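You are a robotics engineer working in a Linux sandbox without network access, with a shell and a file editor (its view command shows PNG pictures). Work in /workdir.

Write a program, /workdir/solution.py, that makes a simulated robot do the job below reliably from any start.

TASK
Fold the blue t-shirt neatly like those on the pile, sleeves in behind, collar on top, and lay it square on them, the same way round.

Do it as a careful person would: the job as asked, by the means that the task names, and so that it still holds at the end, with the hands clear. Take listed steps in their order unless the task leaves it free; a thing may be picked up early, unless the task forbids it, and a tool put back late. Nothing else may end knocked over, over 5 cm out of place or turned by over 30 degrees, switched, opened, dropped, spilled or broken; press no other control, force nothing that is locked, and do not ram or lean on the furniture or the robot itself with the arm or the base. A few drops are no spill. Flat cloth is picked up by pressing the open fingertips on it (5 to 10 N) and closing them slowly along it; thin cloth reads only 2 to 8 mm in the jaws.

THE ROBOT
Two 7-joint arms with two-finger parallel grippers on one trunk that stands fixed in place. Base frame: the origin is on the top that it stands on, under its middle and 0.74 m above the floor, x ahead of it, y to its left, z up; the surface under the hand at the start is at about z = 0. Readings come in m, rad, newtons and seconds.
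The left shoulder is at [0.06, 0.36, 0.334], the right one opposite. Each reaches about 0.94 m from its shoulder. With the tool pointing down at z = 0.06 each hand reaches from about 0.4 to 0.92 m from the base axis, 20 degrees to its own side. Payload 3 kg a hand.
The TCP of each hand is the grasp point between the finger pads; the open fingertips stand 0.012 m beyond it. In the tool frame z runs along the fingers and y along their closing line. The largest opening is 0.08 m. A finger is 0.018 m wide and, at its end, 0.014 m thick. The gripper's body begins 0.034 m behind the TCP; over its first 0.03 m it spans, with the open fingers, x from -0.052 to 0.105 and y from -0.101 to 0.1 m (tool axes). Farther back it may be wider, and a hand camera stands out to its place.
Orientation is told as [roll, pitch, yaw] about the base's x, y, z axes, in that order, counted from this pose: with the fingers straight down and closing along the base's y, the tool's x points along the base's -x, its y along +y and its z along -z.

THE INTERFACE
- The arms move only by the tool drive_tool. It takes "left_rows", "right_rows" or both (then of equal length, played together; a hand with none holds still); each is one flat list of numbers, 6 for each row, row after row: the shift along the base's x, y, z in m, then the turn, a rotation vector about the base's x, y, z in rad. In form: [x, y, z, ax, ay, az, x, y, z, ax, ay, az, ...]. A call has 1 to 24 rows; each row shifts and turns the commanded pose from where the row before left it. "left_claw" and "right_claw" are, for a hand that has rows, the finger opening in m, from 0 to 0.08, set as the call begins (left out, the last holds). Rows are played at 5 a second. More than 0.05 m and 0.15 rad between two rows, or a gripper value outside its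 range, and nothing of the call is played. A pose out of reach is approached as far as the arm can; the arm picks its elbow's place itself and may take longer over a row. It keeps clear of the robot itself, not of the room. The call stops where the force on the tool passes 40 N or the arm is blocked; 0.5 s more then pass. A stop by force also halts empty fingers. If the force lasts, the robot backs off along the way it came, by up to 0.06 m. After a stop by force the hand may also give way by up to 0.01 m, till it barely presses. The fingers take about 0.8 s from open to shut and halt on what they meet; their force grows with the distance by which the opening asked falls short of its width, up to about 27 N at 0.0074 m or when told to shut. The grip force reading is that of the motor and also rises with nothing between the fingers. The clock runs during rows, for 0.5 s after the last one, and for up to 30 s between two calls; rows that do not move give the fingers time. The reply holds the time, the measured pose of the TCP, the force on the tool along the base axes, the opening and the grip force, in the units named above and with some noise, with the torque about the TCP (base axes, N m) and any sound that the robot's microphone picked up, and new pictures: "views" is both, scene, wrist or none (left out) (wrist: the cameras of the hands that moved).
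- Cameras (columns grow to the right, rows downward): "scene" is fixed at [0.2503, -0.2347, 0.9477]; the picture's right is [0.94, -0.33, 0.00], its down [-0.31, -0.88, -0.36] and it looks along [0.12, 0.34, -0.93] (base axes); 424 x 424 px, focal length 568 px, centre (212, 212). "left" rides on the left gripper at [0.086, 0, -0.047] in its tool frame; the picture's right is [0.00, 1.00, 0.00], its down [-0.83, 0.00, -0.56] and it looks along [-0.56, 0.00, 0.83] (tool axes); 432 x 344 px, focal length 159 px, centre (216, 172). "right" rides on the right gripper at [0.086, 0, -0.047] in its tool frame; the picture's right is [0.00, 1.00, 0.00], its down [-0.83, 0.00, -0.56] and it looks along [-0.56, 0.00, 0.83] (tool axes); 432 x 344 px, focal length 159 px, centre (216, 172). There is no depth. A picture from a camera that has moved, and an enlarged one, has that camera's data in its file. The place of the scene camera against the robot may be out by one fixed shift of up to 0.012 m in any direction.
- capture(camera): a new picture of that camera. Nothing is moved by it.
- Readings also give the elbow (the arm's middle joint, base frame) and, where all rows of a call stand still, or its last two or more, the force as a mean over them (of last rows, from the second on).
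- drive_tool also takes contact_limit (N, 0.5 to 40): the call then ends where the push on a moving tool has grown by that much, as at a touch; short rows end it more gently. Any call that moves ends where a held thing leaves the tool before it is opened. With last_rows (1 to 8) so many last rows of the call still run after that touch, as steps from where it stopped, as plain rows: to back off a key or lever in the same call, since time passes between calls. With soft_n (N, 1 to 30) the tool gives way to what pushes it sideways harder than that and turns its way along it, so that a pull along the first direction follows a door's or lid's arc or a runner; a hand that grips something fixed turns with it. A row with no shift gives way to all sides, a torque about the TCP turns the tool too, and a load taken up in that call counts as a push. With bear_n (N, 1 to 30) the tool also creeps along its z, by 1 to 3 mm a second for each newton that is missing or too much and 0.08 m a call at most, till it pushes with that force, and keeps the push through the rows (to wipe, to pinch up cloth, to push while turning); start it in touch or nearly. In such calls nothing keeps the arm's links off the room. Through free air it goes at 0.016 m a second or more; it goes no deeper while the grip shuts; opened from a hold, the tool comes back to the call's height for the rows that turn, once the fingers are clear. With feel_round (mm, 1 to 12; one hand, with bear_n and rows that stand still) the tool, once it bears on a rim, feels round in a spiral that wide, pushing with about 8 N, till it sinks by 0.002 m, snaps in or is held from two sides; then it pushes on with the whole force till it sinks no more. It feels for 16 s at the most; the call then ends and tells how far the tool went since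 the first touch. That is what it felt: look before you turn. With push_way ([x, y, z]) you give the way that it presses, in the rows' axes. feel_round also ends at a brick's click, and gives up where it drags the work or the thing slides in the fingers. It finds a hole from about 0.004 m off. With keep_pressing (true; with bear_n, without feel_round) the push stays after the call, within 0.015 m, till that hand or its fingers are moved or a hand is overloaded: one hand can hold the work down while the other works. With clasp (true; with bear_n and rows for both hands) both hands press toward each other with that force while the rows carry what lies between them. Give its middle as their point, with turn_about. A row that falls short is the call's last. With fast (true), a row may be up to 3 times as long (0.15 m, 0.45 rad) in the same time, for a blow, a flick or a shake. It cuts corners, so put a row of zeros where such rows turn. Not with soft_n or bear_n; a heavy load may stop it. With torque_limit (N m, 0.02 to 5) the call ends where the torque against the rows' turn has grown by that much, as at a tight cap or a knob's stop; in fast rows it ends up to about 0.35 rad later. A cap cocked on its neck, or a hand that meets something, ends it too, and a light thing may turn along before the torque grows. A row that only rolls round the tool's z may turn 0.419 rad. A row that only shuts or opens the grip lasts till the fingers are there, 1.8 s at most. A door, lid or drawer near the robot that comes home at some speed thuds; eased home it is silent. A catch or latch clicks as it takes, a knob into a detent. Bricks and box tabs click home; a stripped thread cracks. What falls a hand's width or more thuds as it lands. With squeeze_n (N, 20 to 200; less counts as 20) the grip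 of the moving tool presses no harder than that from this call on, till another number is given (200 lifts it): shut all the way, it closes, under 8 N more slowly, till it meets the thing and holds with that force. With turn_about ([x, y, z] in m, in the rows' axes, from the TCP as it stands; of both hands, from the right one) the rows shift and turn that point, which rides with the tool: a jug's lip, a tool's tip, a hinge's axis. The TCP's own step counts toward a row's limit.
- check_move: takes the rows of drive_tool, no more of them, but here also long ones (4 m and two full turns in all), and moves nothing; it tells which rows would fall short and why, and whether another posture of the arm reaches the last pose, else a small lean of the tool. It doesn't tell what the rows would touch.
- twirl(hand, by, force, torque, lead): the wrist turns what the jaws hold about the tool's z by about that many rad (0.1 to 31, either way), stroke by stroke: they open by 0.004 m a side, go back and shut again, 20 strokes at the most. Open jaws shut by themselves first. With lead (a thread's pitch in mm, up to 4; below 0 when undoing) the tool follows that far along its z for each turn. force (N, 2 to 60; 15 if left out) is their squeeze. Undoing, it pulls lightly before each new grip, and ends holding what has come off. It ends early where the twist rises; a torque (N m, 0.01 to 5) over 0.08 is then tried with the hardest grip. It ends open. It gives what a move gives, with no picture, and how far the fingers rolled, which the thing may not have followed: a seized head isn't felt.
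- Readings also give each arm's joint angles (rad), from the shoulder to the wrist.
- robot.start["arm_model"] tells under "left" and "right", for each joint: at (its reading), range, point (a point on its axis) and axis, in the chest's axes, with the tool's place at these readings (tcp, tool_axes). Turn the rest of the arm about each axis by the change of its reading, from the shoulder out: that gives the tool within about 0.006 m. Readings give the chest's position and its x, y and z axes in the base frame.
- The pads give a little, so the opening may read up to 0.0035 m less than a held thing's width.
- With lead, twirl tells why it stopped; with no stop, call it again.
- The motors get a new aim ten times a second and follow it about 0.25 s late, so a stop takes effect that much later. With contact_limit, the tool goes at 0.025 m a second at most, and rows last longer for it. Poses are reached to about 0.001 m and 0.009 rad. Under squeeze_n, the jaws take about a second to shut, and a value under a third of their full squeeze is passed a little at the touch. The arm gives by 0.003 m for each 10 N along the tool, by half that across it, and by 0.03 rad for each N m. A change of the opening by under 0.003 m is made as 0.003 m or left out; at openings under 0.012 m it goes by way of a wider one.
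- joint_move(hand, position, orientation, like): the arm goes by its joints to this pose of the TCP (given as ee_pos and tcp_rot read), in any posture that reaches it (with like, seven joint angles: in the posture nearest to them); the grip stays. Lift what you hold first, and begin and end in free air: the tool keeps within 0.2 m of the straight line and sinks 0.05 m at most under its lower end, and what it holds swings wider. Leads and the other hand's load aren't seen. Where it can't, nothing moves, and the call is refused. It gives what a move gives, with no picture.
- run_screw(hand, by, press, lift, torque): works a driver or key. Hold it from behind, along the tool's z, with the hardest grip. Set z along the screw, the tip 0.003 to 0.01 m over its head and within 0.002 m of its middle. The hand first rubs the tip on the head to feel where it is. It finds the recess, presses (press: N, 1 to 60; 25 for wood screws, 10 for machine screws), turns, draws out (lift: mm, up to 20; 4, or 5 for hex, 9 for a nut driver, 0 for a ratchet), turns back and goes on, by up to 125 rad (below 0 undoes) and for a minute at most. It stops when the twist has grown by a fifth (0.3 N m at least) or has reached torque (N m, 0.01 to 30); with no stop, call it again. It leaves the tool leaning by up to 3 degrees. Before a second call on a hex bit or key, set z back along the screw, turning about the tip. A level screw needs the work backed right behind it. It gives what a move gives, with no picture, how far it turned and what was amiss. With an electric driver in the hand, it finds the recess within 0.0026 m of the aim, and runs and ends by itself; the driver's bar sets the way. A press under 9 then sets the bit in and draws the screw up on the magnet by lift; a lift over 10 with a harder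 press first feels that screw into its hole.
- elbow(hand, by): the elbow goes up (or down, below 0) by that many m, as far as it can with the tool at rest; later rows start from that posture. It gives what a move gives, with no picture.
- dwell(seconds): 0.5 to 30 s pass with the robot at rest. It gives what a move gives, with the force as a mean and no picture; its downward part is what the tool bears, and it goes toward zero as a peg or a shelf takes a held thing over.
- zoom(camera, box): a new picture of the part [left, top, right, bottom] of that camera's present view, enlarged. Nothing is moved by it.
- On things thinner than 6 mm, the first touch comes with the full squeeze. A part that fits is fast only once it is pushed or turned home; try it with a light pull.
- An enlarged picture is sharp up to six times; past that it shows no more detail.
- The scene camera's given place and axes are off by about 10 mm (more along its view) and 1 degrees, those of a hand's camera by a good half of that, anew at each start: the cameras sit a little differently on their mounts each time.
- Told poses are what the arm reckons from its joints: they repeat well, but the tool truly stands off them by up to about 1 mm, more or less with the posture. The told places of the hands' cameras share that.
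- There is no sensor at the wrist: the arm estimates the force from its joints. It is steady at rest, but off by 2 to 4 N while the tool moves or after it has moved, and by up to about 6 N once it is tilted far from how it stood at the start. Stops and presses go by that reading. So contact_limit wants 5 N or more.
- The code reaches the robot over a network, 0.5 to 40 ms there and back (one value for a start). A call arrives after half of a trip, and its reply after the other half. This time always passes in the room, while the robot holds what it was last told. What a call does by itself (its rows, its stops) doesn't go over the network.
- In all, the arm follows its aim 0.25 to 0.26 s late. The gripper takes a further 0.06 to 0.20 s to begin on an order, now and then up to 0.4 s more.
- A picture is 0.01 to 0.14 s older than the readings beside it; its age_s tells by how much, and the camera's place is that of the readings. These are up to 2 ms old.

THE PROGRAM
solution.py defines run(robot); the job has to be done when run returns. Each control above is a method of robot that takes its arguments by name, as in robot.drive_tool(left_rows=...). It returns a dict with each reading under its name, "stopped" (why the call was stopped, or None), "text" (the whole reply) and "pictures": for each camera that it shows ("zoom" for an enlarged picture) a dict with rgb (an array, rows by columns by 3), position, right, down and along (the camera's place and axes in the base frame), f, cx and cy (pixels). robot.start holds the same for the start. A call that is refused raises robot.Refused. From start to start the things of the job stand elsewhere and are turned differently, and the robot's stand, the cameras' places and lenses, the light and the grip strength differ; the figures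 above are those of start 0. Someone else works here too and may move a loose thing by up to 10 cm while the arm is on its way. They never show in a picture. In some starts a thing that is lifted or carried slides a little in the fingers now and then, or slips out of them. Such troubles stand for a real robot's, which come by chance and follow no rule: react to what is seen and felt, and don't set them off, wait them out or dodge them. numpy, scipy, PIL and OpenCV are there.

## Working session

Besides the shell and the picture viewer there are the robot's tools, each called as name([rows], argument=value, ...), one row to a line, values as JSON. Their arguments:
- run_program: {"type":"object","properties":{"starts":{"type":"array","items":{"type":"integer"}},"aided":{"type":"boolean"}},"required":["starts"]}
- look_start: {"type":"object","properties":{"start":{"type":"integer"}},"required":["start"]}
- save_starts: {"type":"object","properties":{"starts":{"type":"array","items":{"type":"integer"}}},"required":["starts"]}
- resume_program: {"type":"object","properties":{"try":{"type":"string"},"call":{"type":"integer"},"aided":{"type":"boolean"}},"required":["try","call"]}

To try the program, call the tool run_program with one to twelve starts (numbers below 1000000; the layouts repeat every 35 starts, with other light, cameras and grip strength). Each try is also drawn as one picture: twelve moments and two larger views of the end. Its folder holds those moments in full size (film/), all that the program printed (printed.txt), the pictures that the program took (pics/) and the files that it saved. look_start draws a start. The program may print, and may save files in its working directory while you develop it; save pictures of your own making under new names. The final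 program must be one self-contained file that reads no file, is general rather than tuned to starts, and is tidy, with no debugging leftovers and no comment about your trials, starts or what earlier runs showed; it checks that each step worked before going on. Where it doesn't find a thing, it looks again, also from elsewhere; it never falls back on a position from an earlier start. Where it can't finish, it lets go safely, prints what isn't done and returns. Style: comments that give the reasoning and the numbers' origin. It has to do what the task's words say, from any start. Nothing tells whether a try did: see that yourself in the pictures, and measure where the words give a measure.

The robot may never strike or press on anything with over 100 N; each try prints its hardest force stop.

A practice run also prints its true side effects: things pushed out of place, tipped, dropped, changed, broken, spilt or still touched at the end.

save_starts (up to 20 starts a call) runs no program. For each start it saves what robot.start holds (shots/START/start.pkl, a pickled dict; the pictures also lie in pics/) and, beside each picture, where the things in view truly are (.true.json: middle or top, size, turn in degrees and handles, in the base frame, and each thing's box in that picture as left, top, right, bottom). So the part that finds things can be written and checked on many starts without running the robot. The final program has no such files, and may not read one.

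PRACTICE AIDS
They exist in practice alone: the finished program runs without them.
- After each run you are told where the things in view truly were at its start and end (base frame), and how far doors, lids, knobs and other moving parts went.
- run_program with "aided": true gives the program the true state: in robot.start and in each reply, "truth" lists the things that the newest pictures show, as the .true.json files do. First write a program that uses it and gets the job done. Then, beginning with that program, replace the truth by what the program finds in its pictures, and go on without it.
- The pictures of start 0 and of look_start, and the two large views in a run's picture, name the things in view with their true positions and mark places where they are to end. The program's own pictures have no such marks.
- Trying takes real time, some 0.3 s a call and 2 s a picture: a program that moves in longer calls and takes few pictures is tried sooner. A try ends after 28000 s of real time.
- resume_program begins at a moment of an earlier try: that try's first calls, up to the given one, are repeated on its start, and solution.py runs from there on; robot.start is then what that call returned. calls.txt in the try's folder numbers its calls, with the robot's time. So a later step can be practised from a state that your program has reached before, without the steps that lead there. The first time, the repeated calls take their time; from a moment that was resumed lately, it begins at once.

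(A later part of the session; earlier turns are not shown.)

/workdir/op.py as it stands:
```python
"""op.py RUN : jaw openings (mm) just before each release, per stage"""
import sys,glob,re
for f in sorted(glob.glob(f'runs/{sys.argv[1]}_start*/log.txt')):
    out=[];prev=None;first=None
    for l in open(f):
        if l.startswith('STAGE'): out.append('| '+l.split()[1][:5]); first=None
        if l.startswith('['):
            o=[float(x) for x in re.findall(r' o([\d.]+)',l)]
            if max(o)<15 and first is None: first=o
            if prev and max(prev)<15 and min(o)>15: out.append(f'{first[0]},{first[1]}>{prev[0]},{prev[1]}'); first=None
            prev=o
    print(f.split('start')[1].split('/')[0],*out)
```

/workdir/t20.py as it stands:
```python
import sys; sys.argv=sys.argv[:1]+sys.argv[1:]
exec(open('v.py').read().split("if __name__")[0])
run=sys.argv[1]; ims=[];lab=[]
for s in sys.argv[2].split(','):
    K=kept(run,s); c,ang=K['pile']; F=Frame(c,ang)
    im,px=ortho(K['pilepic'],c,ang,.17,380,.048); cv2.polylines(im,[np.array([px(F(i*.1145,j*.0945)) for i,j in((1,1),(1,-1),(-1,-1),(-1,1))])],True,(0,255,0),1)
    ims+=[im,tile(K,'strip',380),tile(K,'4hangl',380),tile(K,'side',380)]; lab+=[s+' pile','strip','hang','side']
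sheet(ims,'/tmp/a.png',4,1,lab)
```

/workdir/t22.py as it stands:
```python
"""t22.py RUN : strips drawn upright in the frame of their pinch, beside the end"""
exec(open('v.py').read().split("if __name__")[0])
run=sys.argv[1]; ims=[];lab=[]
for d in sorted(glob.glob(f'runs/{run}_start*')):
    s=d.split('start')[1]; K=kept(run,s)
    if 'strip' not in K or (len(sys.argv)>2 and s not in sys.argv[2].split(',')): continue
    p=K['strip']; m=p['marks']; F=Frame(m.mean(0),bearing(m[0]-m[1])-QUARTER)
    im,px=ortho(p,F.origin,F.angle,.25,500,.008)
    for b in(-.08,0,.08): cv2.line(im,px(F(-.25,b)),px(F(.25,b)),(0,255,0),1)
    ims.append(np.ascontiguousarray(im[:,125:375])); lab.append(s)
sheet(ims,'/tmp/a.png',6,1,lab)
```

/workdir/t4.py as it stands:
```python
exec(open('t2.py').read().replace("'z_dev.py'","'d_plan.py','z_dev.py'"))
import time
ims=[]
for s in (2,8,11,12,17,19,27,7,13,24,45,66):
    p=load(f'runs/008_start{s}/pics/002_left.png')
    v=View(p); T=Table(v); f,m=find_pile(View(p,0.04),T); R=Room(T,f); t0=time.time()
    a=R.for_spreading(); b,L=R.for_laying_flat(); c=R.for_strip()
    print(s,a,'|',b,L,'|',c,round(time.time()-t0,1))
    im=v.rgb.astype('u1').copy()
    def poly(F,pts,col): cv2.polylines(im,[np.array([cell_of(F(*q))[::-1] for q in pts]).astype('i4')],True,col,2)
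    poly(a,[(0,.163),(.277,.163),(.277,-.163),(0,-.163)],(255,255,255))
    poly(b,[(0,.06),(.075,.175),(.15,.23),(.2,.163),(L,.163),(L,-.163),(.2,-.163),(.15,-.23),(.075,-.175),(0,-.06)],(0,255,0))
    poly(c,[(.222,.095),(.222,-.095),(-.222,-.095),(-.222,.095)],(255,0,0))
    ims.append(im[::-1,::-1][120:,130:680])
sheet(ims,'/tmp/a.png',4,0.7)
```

View /tmp/a.png

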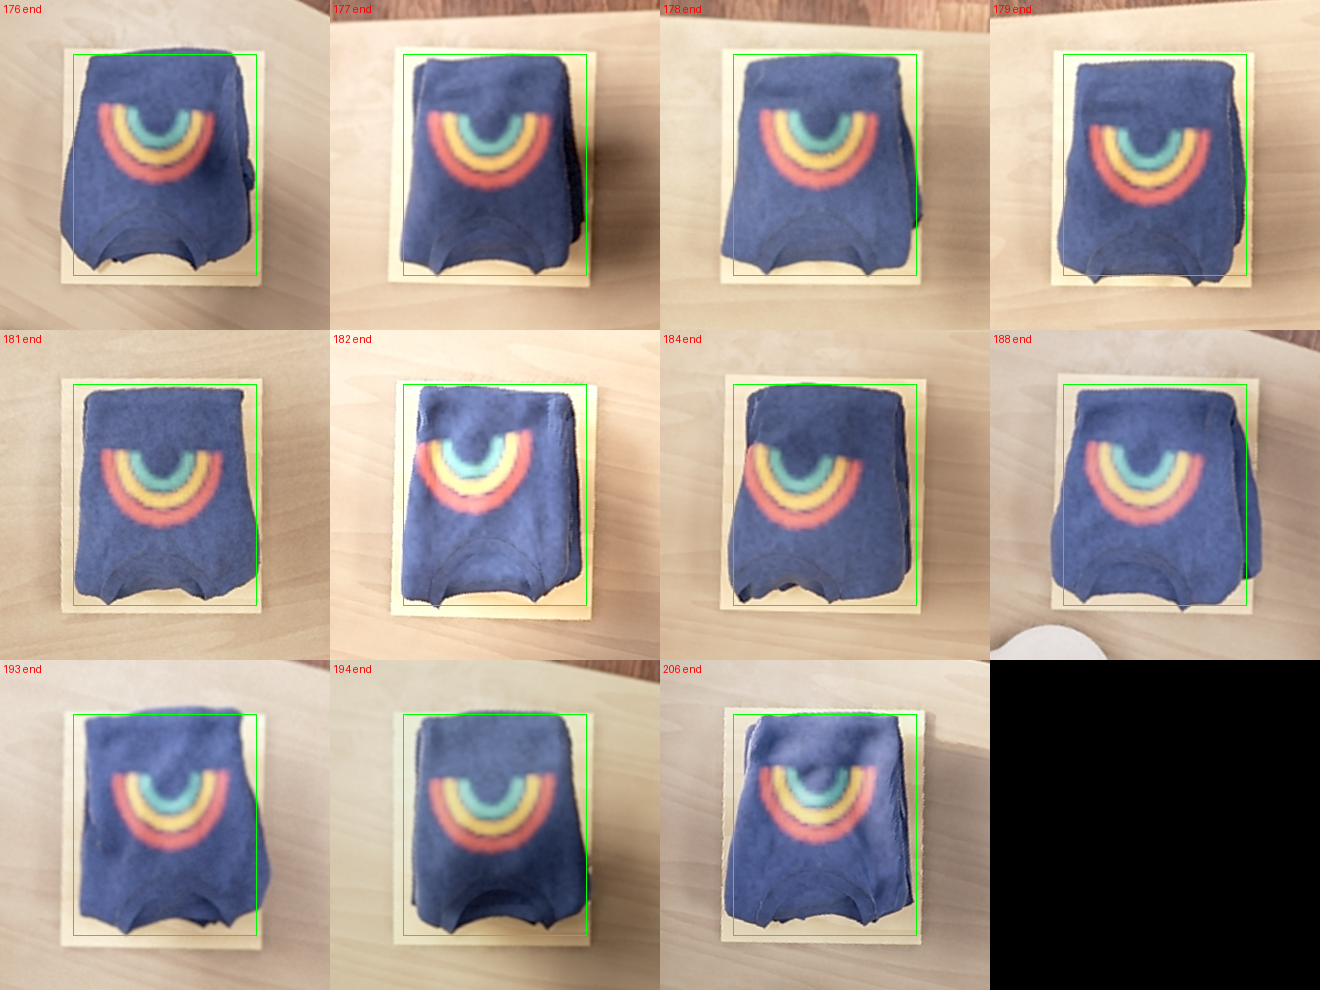

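```bash
cd /workdir; python3 t22.py 016; python3 op.py 016; grep -h "^strip (" runs/016_start*/log.txt | cut -c1-220
```

```text
176 | sprea 3.9,3.6>3.4,3.4 | lay_f 3.4,3.9>2.8,3.9 | fold_ 7.6,4.5>7.0,4.5 | stack 6.4,6.7>6.2,6.4
177 | sprea 4.3,3.7>4.0,3.4 | lay_f 3.1,4.3>2.8,4.3 | fold_ 4.7,3.1>4.3,3.1 | stack 5.9,7.4>5.6,6.8
178 | sprea 6.0,4.0>3.7,3.7 | lay_f 3.7,3.7>3.2,3.7 | fold_ 6.5,4.0>4.0,4.0 | stack 7.5,7.0>6.5,6.3
179 | sprea 4.5,4.0>4.0,3.8 | lay_f 3.8,3.8>2.9,3.8 | fold_ 3.7,4.3>3.7,4.3 | stack 6.4,6.9>6.1,6.6
181 | sprea 4.0,3.2>3.2,3.2 | lay_f 2.9,4.0>2.9,4.0 | fold_ 4.7,4.0>3.2,3.6 | stack 6.1,6.1>5.4,5.0
182 | sprea 3.6,3.6>3.2,3.2 | lay_f 3.6,4.0>3.2,4.0 | fold_ 5.2,4.4>4.8,4.4 | stack 5.2,6.8>5.2,6.4
184 | sprea 4.0,3.7>3.6,3.6 | lay_f 3.2,4.3>2.5,4.2 | fold_ 3.4,3.4>3.2,3.4 | stack 7.0,6.7>6.1,6.6
188 | sprea 3.7,3.5>3.3,3.3 | lay_f 2.4,3.3>2.2,3.3 | fold_ 5.1,4.0>3.5,4.0 | stack 6.6,6.6>6.2,5.9
193 | sprea 4.3,3.0>3.8,3.0 | lay_f 2.8,4.1>2.6,3.8 | fold_ 3.5,3.5>3.4,3.5 | stack 6.4,6.6>5.5,6.2
194 | sprea 4.6,3.5>4.6,3.5 | lay_f 2.8,4.6>2.4,4.2 | fold_ 2.8,4.2>2.4,3.8 | stack 6.3,7.3>5.9,6.6
203 | sprea 2.8,3.5>2.3,3.2 | lay_f 2.5,3.2>2.3,3.2 | fold_ 1.8,3.9>1.8,3.7 | fold_ 2.8,3.9>2.8,3.9 | sprea 3.9,3.0>3.7,3.0
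206 | sprea 3.4,3.4>3.1,3.4 | lay_f 2.8,4.0>2.5,4.0 | fold_ 6.2,4.3>3.1,4.3 | stack 6.5,6.8>5.3,6.8
strip (0.283, -0.229) at 50 deg print [0.13  0.002] edges [-0.077  0.078] [-0.082  0.079] [-0.077  0.08 ] [-0.079  0.08 ] [-0.082  0.081] [-0.081  0.082] pile (0.380, 0.315) at 27 deg
strip (0.231, -0.252) at 48 deg print [0.126 0.006] edges [-0.066  0.075] [-0.085  0.072] [-0.067  0.073] [-0.07   0.072] [-0.073  0.071] [-0.078  0.069] pile (0.545, 0.196) at -47 deg
strip (0.267, -0.226) at 61 deg print [ 0.125 -0.001] edges [-0.082  0.078] [-0.079  0.08 ] [-0.077  0.081] [-0.08   0.079] [-0.082  0.078] [-0.083  0.073] pile (0.407, 0.350) at 3 deg
strip (0.313, -0.203) at 62 deg print [0.126 0.006] edges [-0.075  0.078] [-0.086  0.078] [-0.076  0.079] [-0.079  0.081] [-0.084  0.08 ] [-0.089  0.079] pile (0.436, 0.497) at -4 deg
strip (0.283, -0.221) at 52 deg print [0.124 0.001] edges [-0.079  0.078] [-0.082  0.079] [-0.077  0.082] [-0.078  0.079] [-0.079  0.073] [-0.079  0.06 ] pile (0.376, 0.335) at -11 deg
strip (0.214, -0.302) at 36 deg print [0.134 0.013] edges [-0.08   0.077] [-0.082  0.08 ] [-0.075  0.079] [-0.077  0.078] [-0.079  0.074] [-0.086  0.07 ] pile (0.386, 0.147) at 12 deg
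strip (0.304, -0.196) at 68 deg print [0.116 0.012] edges [-0.066  0.073] [-0.084  0.074] [-0.067  0.073] [-0.073  0.076] [-0.078  0.074] [-0.083  0.079] pile (0.347, 0.391) at 6 deg
strip (0.375, -0.264) at 86 deg print [0.128 0.005] edges [-0.082  0.08 ] [-0.081  0.08 ] [-0.08   0.083] [-0.083  0.083] [-0.087  0.086] [-0.091  0.086] pile (0.313, 0.308) at 17 deg
strip (0.297, -0.204) at 61 deg print [ 0.126 -0.004] edges [-0.086  0.083] [-0.083  0.083] [-0.083  0.086] [-0.086  0.086] [-0.088  0.084] [-0.089  0.081] pile (0.396, 0.466) at 15 deg
strip (0.237, -0.258) at 47 deg print [0.122 0.005] edges [-0.076  0.074] [-0.078  0.075] [-0.07   0.076] [-0.072  0.073] [-0.074  0.071] [-0.076  0.077] pile (0.578, 0.201) at -34 deg
strip (0.268, -0.227) at 61 deg print [0.13  0.007] edges [-0.079  0.078] [-0.078  0.077] [-0.075  0.078] [-0.078  0.078] [-0.08   0.078] [-0.084  0.076] pile (0.347, 0.365) at 13 deg
```

View /tmp/a.png

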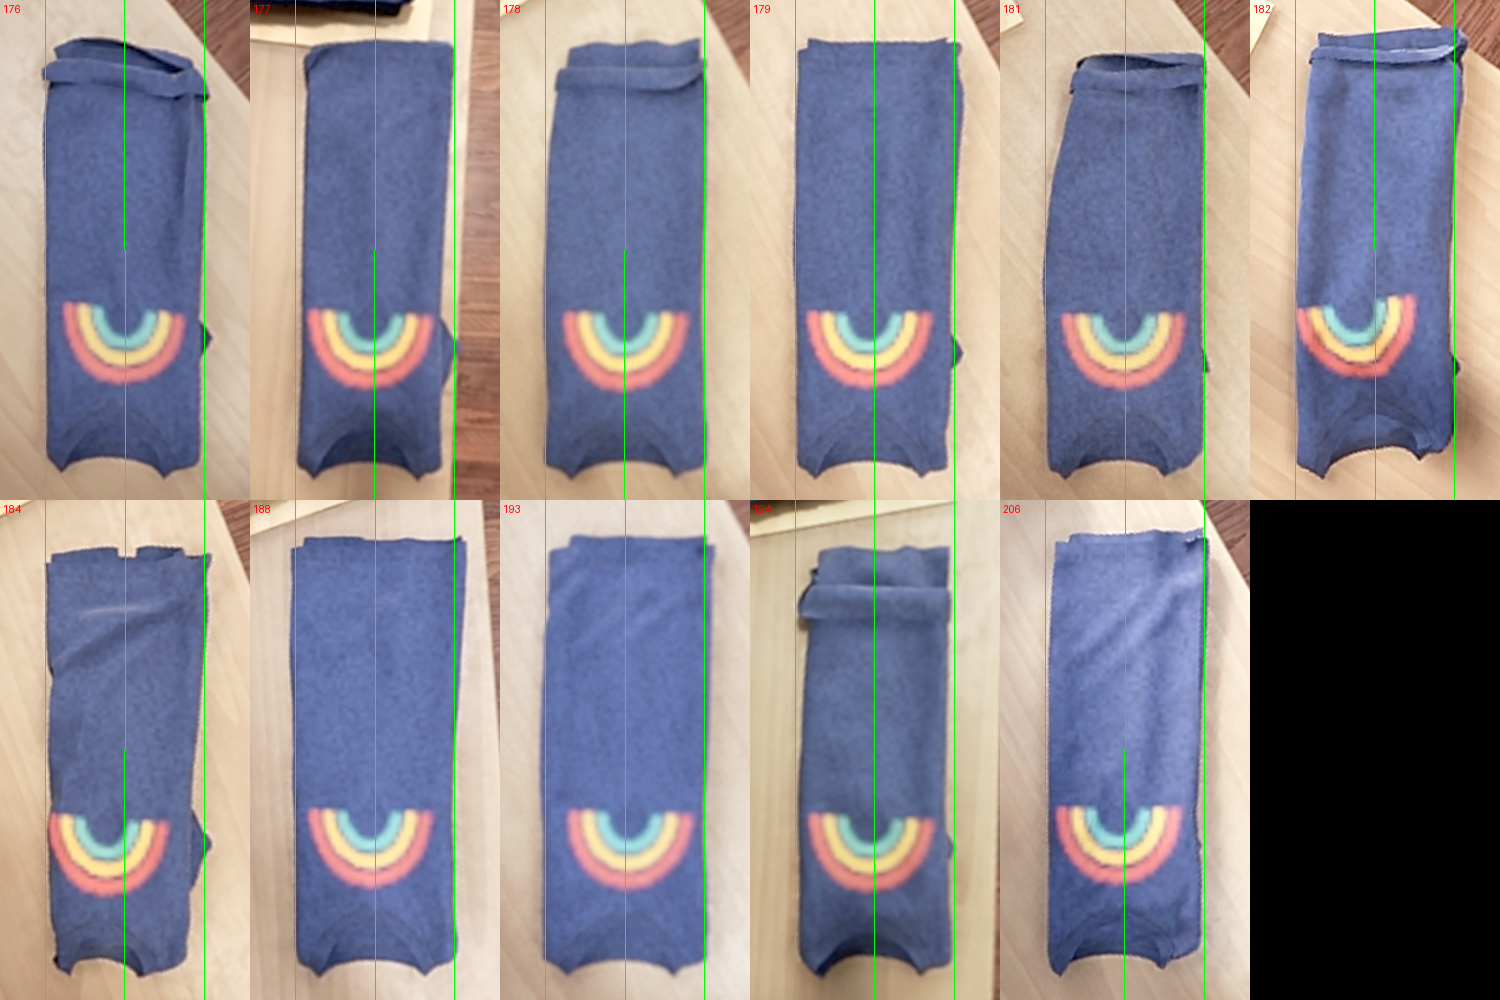

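```bash
cd /workdir; python3 v.py 016 flat all 380 4
```

```text
(no output)
```

View /tmp/a.png

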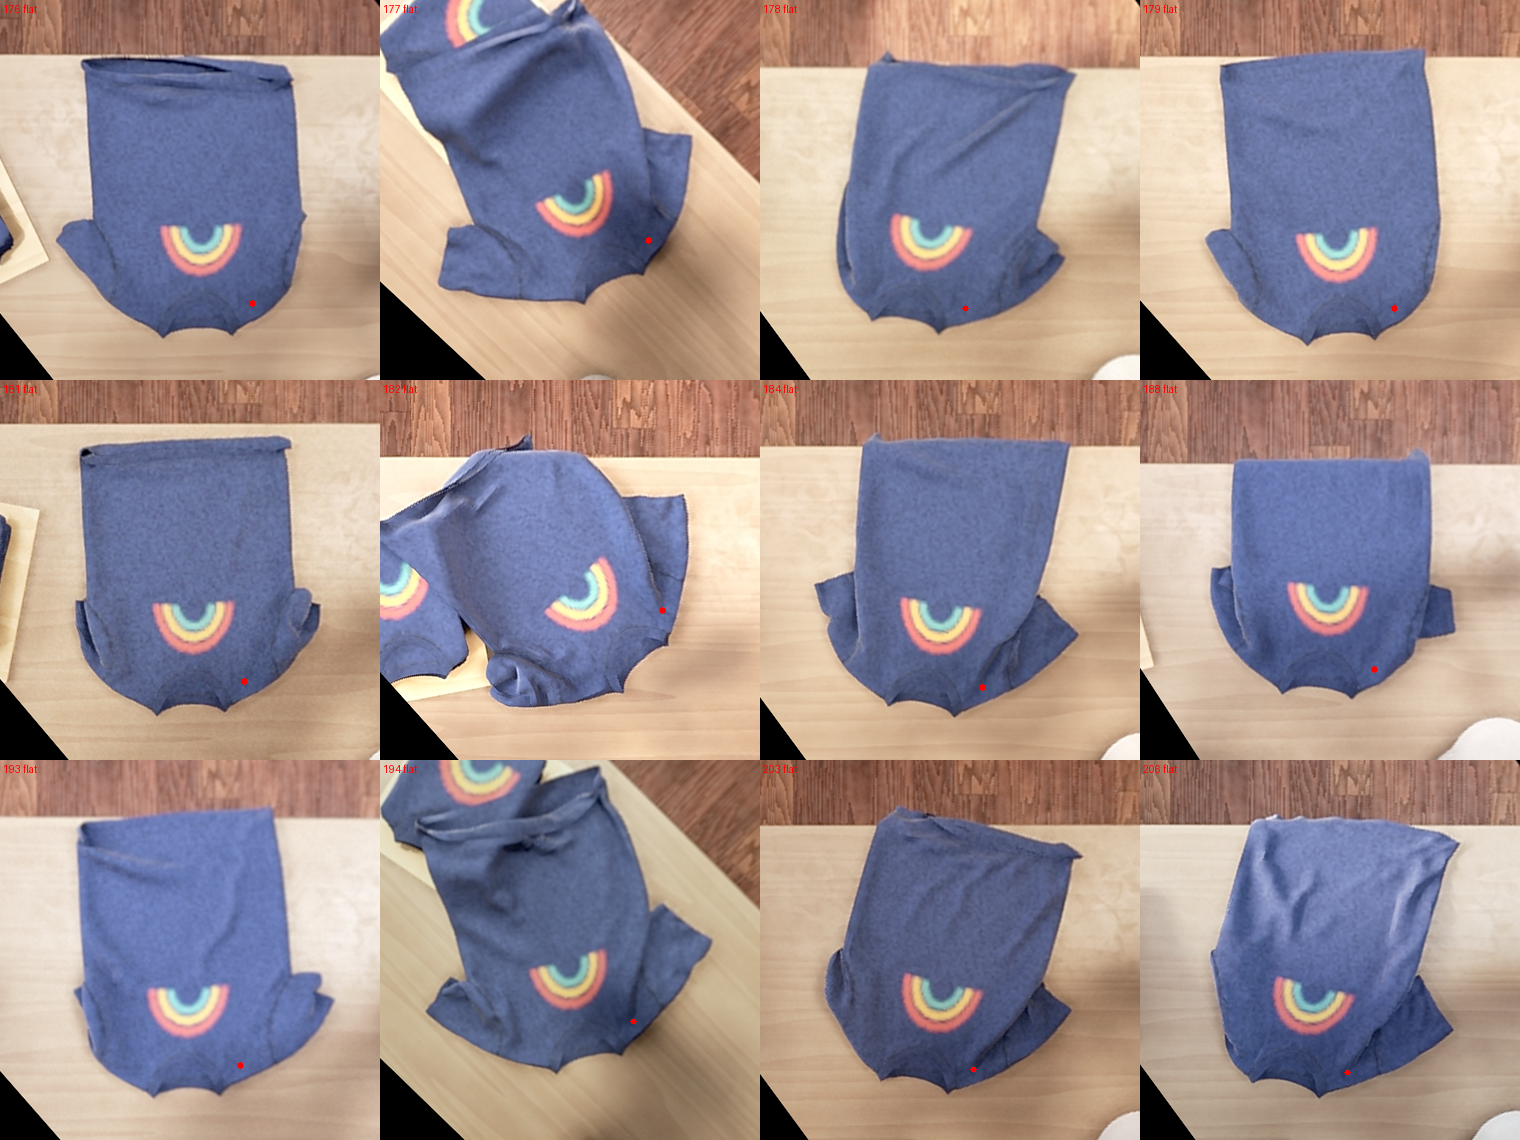

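```bash
cd /workdir; cat src/x7.py src/x8.py; python3 v.py 013 flat all 300 6; cp /tmp/a.png /tmp/b.png; python3 v.py 014 flat all 300 6; python3 -c "
from PIL import Image
a=Image.open('/tmp/b.png');b=Image.open('/tmp/a.png');c=Image.new('RGB',(max(a.width,b.width),a.height+b.height));c.paste(a,(0,0));c.paste(b,(0,a.height));c.save('/tmp/a.png')"
```

```text
PILES={0: [0.382, 0.271, 0.157], 1: [0.384, 0.317, 0.471], 2: [0.549, 0.193, -0.838], 3: [0.411, 0.35, 0.07], 4: [0.438, 0.498, -0.052], 5: [0.473, 0.316, 0.017], 6: [0.381, 0.334, -0.175], 7: [0.387, 0.145, 0.209], 8: [0.541, 0.245, -0.367], 9: [0.351, 0.39, 0.105], 10: [0.426, 0.332, 0.192], 11: [0.518, 0.234, -1.117], 12: [0.596, 0.249, -0.541], 14: [0.384, 0.397, -0.07], 15: [0.442, 0.394, 0.297], 16: [0.428, 0.435, -0.244], 17: [0.502, 0.227, -0.838], 18: [0.398, 0.467, 0.279], 19: [0.583, 0.197, -0.576], 20: [0.405, 0.317, 0.175], 21: [0.392, 0.43, 0.436], 22: [0.387, 0.376, -0.332], 23: [0.443, 0.474, -0.227], 24: [0.4, 0.237, 0.244], 25: [0.377, 0.465, 0.052], 26: [0.383, 0.373, -0.175], 27: [0.54, 0.186, -0.716], 28: [0.376, 0.408, -0.436], 29: [0.389, 0.331, 0.559], 30: [0.443, 0.275, -0.052], 31: [0.349, 0.367, 0.227], 32: [0.41, 0.375, -0.436], 33: [0.426, 0.365, -0.541], 34: [0.387, 0.375, -0.087], 13: [0.315, 0.309, 0.297]}
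def chk(a,W):
    rows={}
    for h in W:
        p,R=a.position[h],a.rotation[h]; rr=[]
        for w in W[h]:
            Q=orientation(h,w); rr.append(np.r_[w[:3]-p,(Q*R.inv()).as_rotvec()]); p,R=w[:3],Q
        rows[h+'_rows']=np.ravel(rr).tolist()
    return a.robot.check_move(**rows)['text']
def pair(f,half,prof,t):
    y=yaws_for({h:f(prof[0][0],s*half) for h,s in SIDE.items()})
    return {h:[way(at(f(p[0],s*half),p[1]),y[h],-s*t*f.along) for p in prof] for h,s in SIDE.items()}
def run(robot):
    a=Arms(robot); f=Frame((0.36,-0.09),0.9)
    a.go(pair(f,0.14,[(0,0.25)],0.33),step=0.08,claw=0.0)
    for t in(0.0,0.2,0.33):
        for half in(0.075,0.065,0.058,0.052,0.046,0.04):
            log(t,half,chk(a,{h:pair(f,0.1,[(0,.1)],t)[h]+pair(f,half,[(0,.1),(0,0.016),(0,.33)],t)[h] for h in HANDS})[:230].replace('\n',' '))
    a.go(pair(f,0.06,[(0,0.32)],0.33),step=0.08,claw=0.0)
    for k,p in sorted(PILES.items()):
        P=Frame(p[:2],p[2]); W={h:[] for h in HANDS}
        for u in(0.33,0.66):
            g=Frame(f.origin*(1-u)+P(-0.135)*u,f.angle*(1-u)+P.angle*u)
            for h,w in pair(g,0.055,[(0,.32)],0.33).items(): W[h]+=w
        for h,w in pair(P,0.055,[(-0.135,.32),(-0.135,.27),(-.04,.21),(0.05,.12),(0.09,.08),(0.1,.16)],0.33).items(): W[h]+=w
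        log(k,p,chk(a,W)[:330].replace('\n',' '))
OLD=lambda w:[(0.057-w,w-0.027),(-0.05,0.075,0.15),(0.0,0.035,0.3)]
LOW=lambda w:[(0.025-w,0.115,0.15),(-0.11,0.065,0.4),(-0.07,0.045,0.4),(0.0,0.033,0.3)]
MID=lambda w:[(0.035-w,0.125,0.2),(-0.085,0.065,0.45),(-0.045,0.043,0.45),(0.0,0.033,0.3)]
V=dict(hem=(0.014,0.014,0.04,0.151),hemyaw=0.785,flap=0.076,width=0.169,taut=0.01,clay=LOW)
B=dict(hem=(0.008,0.012,0.034,0.15)); E=dict(hem=(0.005,0.014,0.036,0.142),hemyaw=0.0)
V.update({142:dict(),148:dict(clay=MID),152:dict(B),159:dict(E,clay=MID),147:dict(B,clay=MID),153:dict(E),
 144:dict(clay=OLD),141:dict(B),143:dict(E),146:dict(clay=MID),149:dict(E,clay=OLD),154:dict(B,clay=MID)}.get(START,{}))
```

View /tmp/a.png

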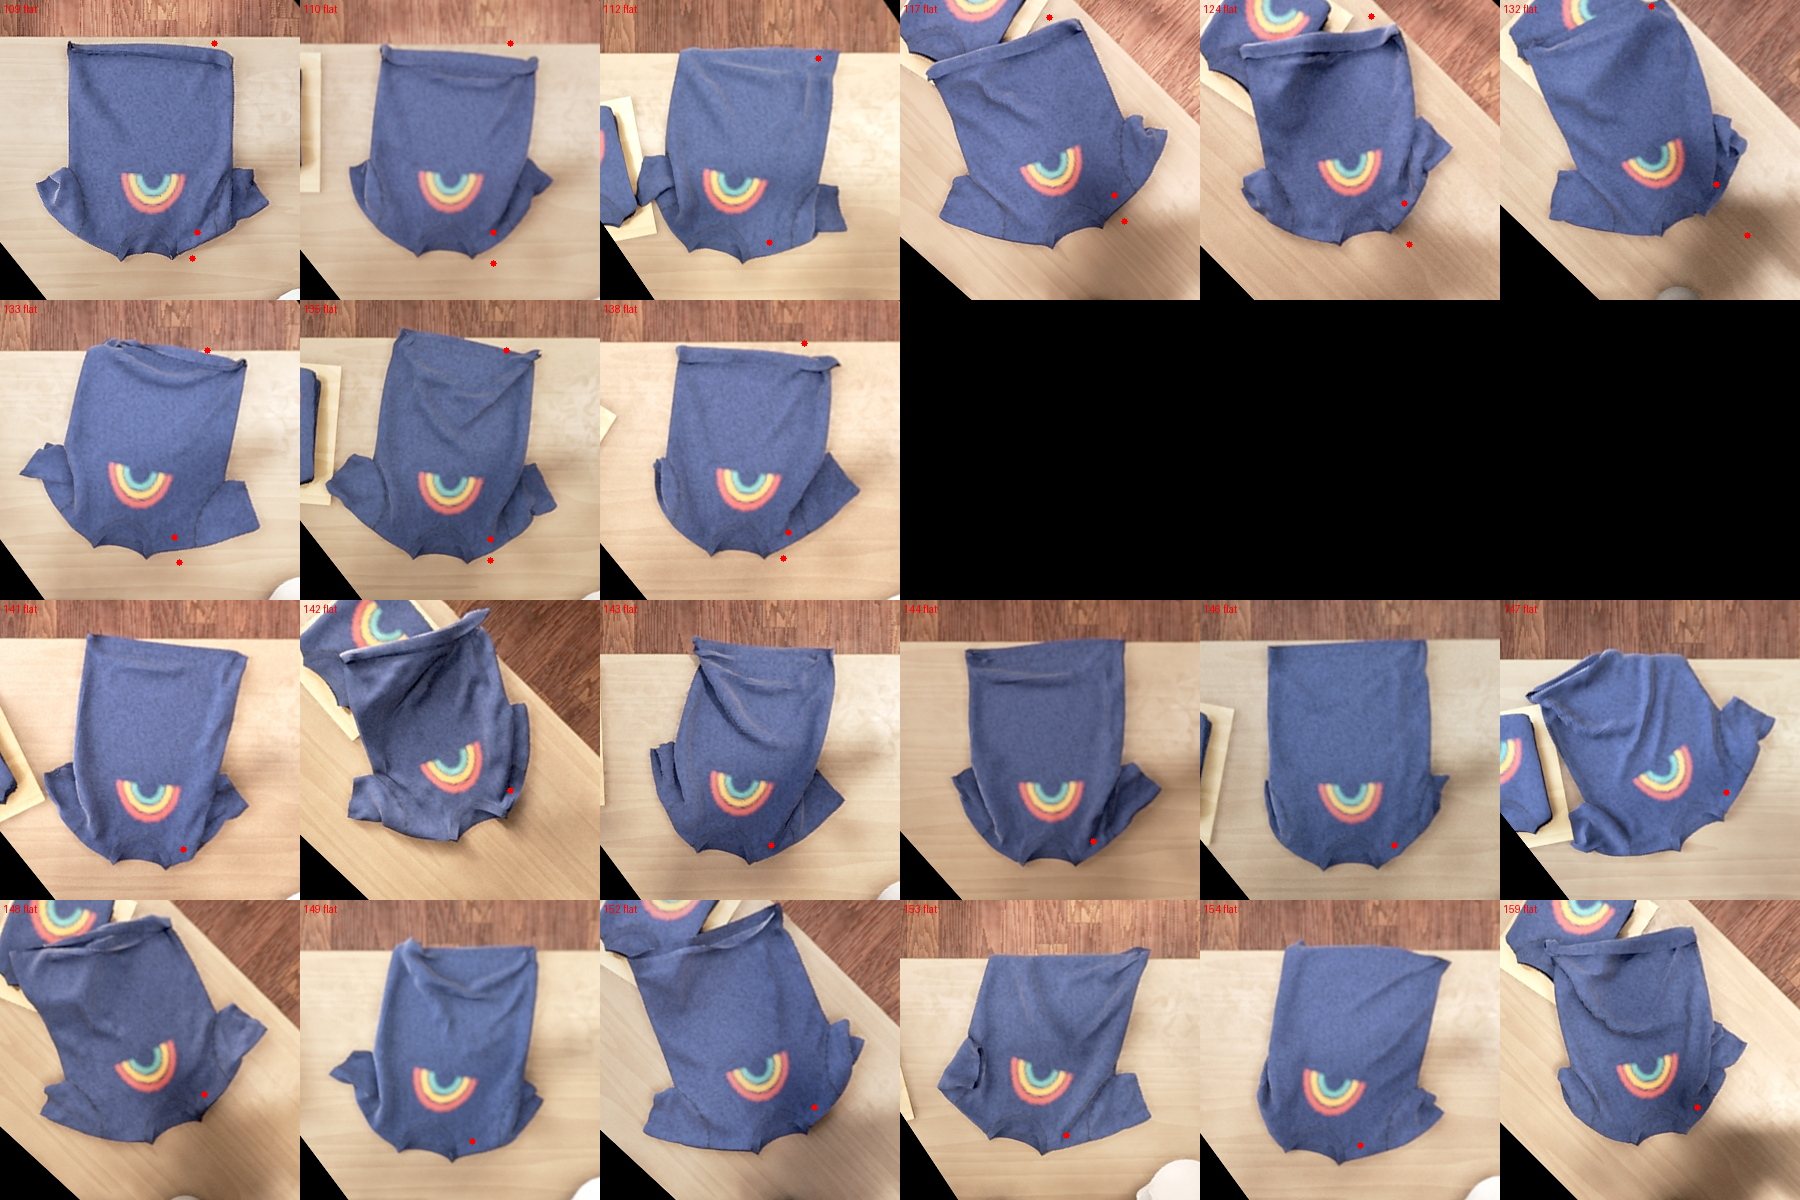

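```bash
cd /workdir; python3 op.py 014 | cut -c1-150; python3 v.py 016 s1 all 380 4
```

```text
141 | sprea 3.6,4.3>3.3,4.0 | lay_f 6.6,5.3>2.6,3.3 | fold_ 2.3,4.3>2.0,4.0 | stack 6.3,4.3>5.0,4.3
142 | sprea 3.8,3.8>3.7,3.6 | lay_f 3.8,4.3>3.5,4.0 | fold_ 2.8,3.7>2.8,3.6 | sprea 4.9,2.8>4.6,2.8 | sprea 4.7,2.8>4.4,2.6 | sprea 4.7,2.4>4.3,2.4 | 
143 | sprea 4.3,3.6>3.8,3.4 | lay_f 3.1,3.4>3.1,3.1 | fold_ 2.6,3.8>2.6,3.6 | fold_ 2.4,3.6>2.4,3.6 | sprea 1.9,4.8>1.9,4.8 | sprea 2.2,1.9>2.2,1.7 | 
144 | sprea 4.1,3.9>3.7,3.7 | lay_f 3.0,4.6>3.0,4.4 | fold_ 2.8,3.5>2.8,3.2 | stack 7.8,3.9>7.1,3.9
146 | sprea 2.7,3.6>2.7,3.2 | lay_f 2.1,4.3>2.1,4.2 | fold_ 2.4,3.7>2.4,3.5 | fold_ 2.4,3.1>2.4,3.1 | fold_ 2.4,3.2>2.3,3.2 | sprea 3.0,3.2>2.9,3.0 | 
147 | sprea 3.5,3.5>3.2,3.2 | lay_f 2.3,3.5>2.0,3.2 | fold_ 2.6,3.8>2.6,3.5 | fold_ 4.6,4.1>3.8,4.1 | sprea 3.2,1.7>3.2,1.4 | fold_ 3.2,3.8>3.2,3.8 | 
148 | sprea 4.3,3.6>4.0,3.6 | lay_f 2.5,4.3>2.5,4.3 | fold_ 2.9,3.6>2.9,3.6 | stack 6.8,6.1>6.5,5.0
149 | sprea 4.4,3.6>4.2,3.4 | lay_f 2.3,4.2>2.3,2.9 | fold_ | sprea | sprea | sprea | sprea | sprea | sprea | sprea | sprea | sprea
152 | sprea 6.1,3.6>5.8,3.2 | lay_f 2.5,3.2>2.5,3.2 | fold_ 2.5,4.0>2.5,4.0 | stack 7.6,6.8>6.8,6.5
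153 | sprea 4.0,4.0>3.6,3.6 | lay_f 2.4,4.0>2.4,3.6 | fold_ 2.2,3.6>1.8,3.4 | fold_ 4.2,4.0>4.0,3.8 | fold_ 3.2,3.6>3.2,3.6 | stack 4.8,4.4>4.4,4.4 | 
154 | sprea 4.5,3.8>4.2,3.5 | lay_f 2.7,4.0>2.4,3.8 | fold_ 2.9,3.5>2.9,3.4 | stack 6.2,3.5>4.8,3.5
159 | sprea 4.5,3.5>4.2,3.4 | lay_f 5.0,3.5>3.4,3.4 | fold_ 3.4,3.7>2.9,3.5 | stack 7.5,7.7>6.7,7.0
```

View /tmp/a.png

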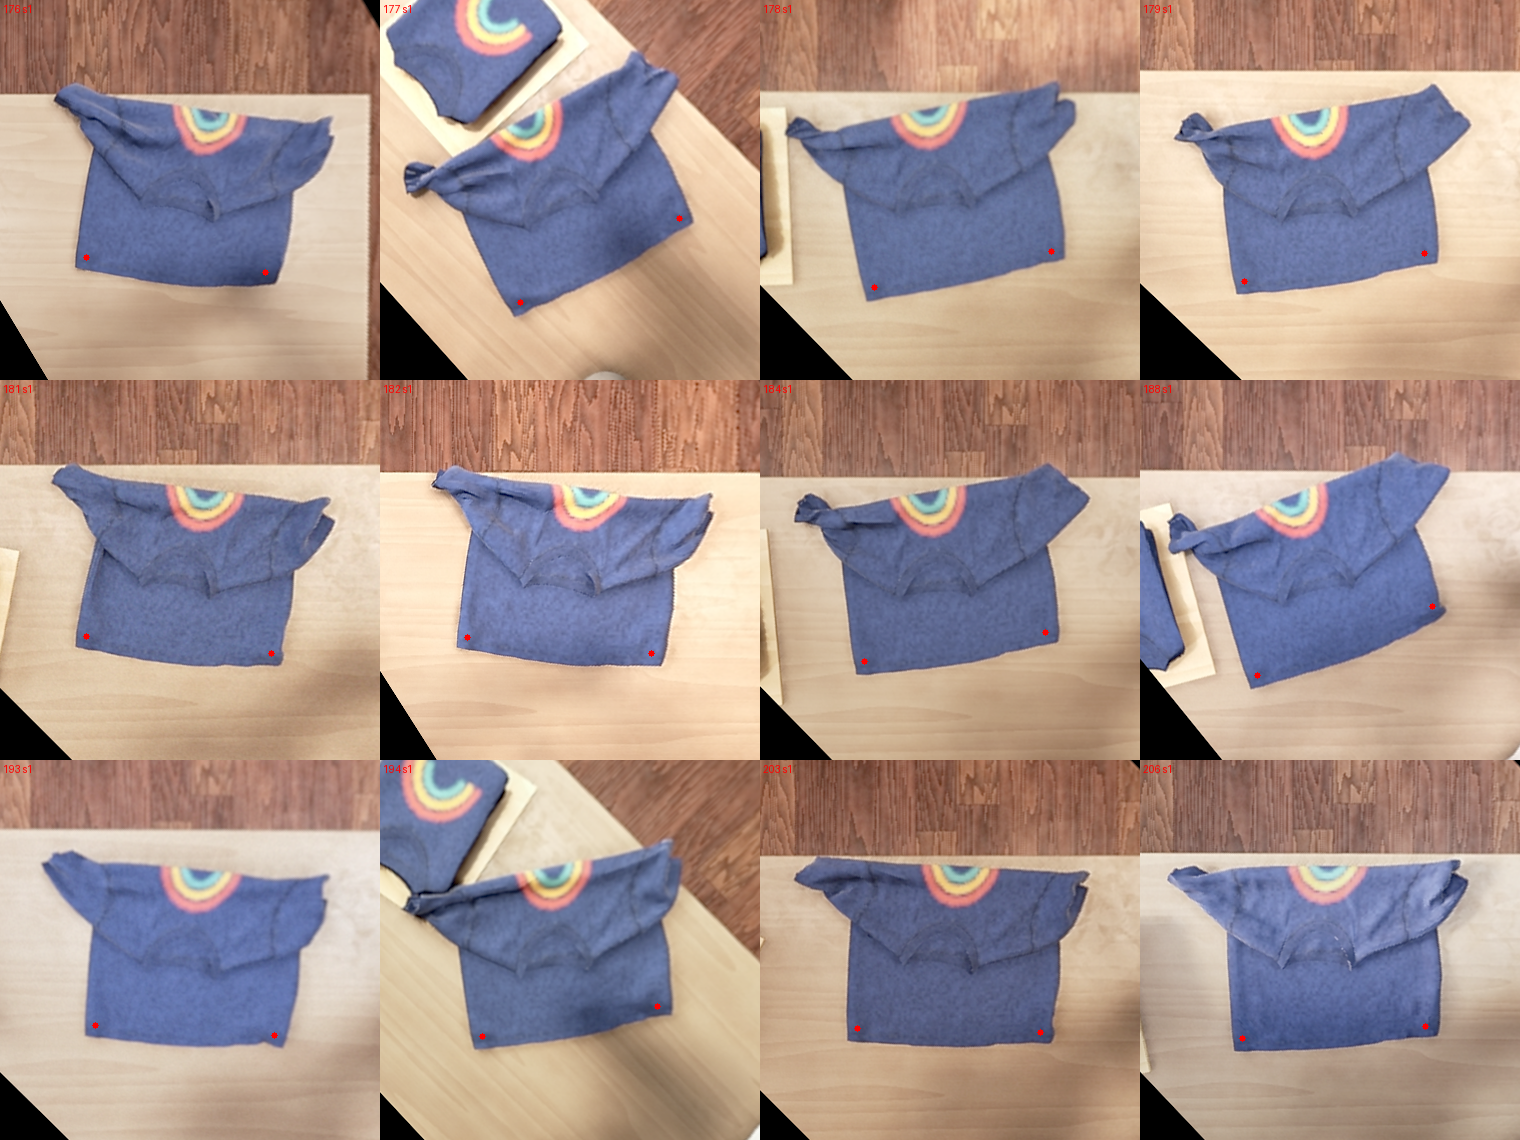

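```bash
cd /workdir; ls runs/016_start176 runs/016_start176/film | head -80; ls runs/016_start176/pics | tail -5; ls runs | grep 016; grep -h "^end" runs/016_start*/log.txt; cat shots/0/pics/*scene.true.json | head -c 2500
```

```text
runs/016_start176:
calls.txt
film
film.png
k_1overl.pkl
k_1overr.pkl
k_2overl.pkl
k_2overr.pkl
k_3hangl.pkl
k_3hangr.pkl
k_3laidl.pkl
k_3laidr.pkl
k_3overl.pkl
k_3overr.pkl
k_4hangl.pkl
k_4hangr.pkl
k_4laidl.pkl
k_4laidr.pkl
k_4overl.pkl
k_4overr.pkl
k_end.pkl
k_flat.pkl
k_flat2.pkl
k_heap.pkl
k_pile.pkl
k_pose.pkl
k_s1.pkl
k_side.pkl
k_strip.pkl
log.txt
pics
printed.txt
solution.py

runs/016_start176/film:
00_0s.png
01_11s.png
02_28s.png
03_41s.png
04_54s.png
05_75s.png
06_87s.png
07_109s.png
08_122s.png
09_138s.png
10_162s.png
11_181s.png
127_right.png
136_zoom.json
136_zoom.png
140_zoom.json
140_zoom.png
016_start176
016_start177
016_start178
016_start179
016_start181
016_start182
016_start184
016_start188
016_start193
016_start194
016_start203
016_start206
end out 0.012 print 0.021 0.01 -7.0
end out 0.003 print 0.015 0.006 -1.0
end out 0.012 print 0.017 0.007 -3.0
end out 0.005 print -0.001 0.007 -2.0
end out 0.001 print 0.007 0.004 -2.0
end out 0.003 print 0.021 0.02 7.0
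end out 0.004 print 0.005 0.023 -0.0
end out 0.016 print 0.011 0.014 -7.0
end out 0.015 print 0.016 -0.007 2.0
end out 0.004 print 0.011 0.002 4.0
end out 0.009 print 0.022 0.008 0.0
{"time_s": 0.0, "things": [{"name": "blue t-shirt", "centre": [0.331, -0.024, 0.035], "corners": [[0.367, -0.119, 0.003], [0.449, -0.07, 0.006], [0.315, 0.078, 0.005], [0.213, -0.036, 0.005]], "top_z": 0.118, "own_corners": [[0.404, -0.003, 0.002], [0.339, -0.027, 0.001], [0.253, 0.048, 0.001], [0.412, -0.085, 0.001]], "lies_open": 0.21, "neck": [0.239, -0.029, 0.002], "box": [163, 236, 307, 340]}, {"name": "folded blue t-shirt", "centre": [0.382, 0.271, 0.037], "size": [0.189, 0.229, 0.021], "yaw": 99.0, "tilt": 0, "foot_top_z": [0.027, 0.048], "box": [140, 71, 275, 185]}, {"name": "folded blue t-shirt", "centre": [0.368, 0.271, 0.016], "size": [0.189, 0.229, 0.021], "yaw": 96.0, "tilt": 0, "foot_top_z": [0.004, 0.028], "box": [137, 112, 269, 188]}, {"name": "t-shirt board", "centre": [0.375, 0.273, 0.003], "size": [0.23, 0.27, 0.006], "yaw": 98.0, "tilt": 0, "foot_top_z": [0.0, 0.006], "box": [113, 63, 292, 216]}]}
```

```bash
cd /workdir; python3 t20.py 016 188,178,181
```

```text
(no output)
```

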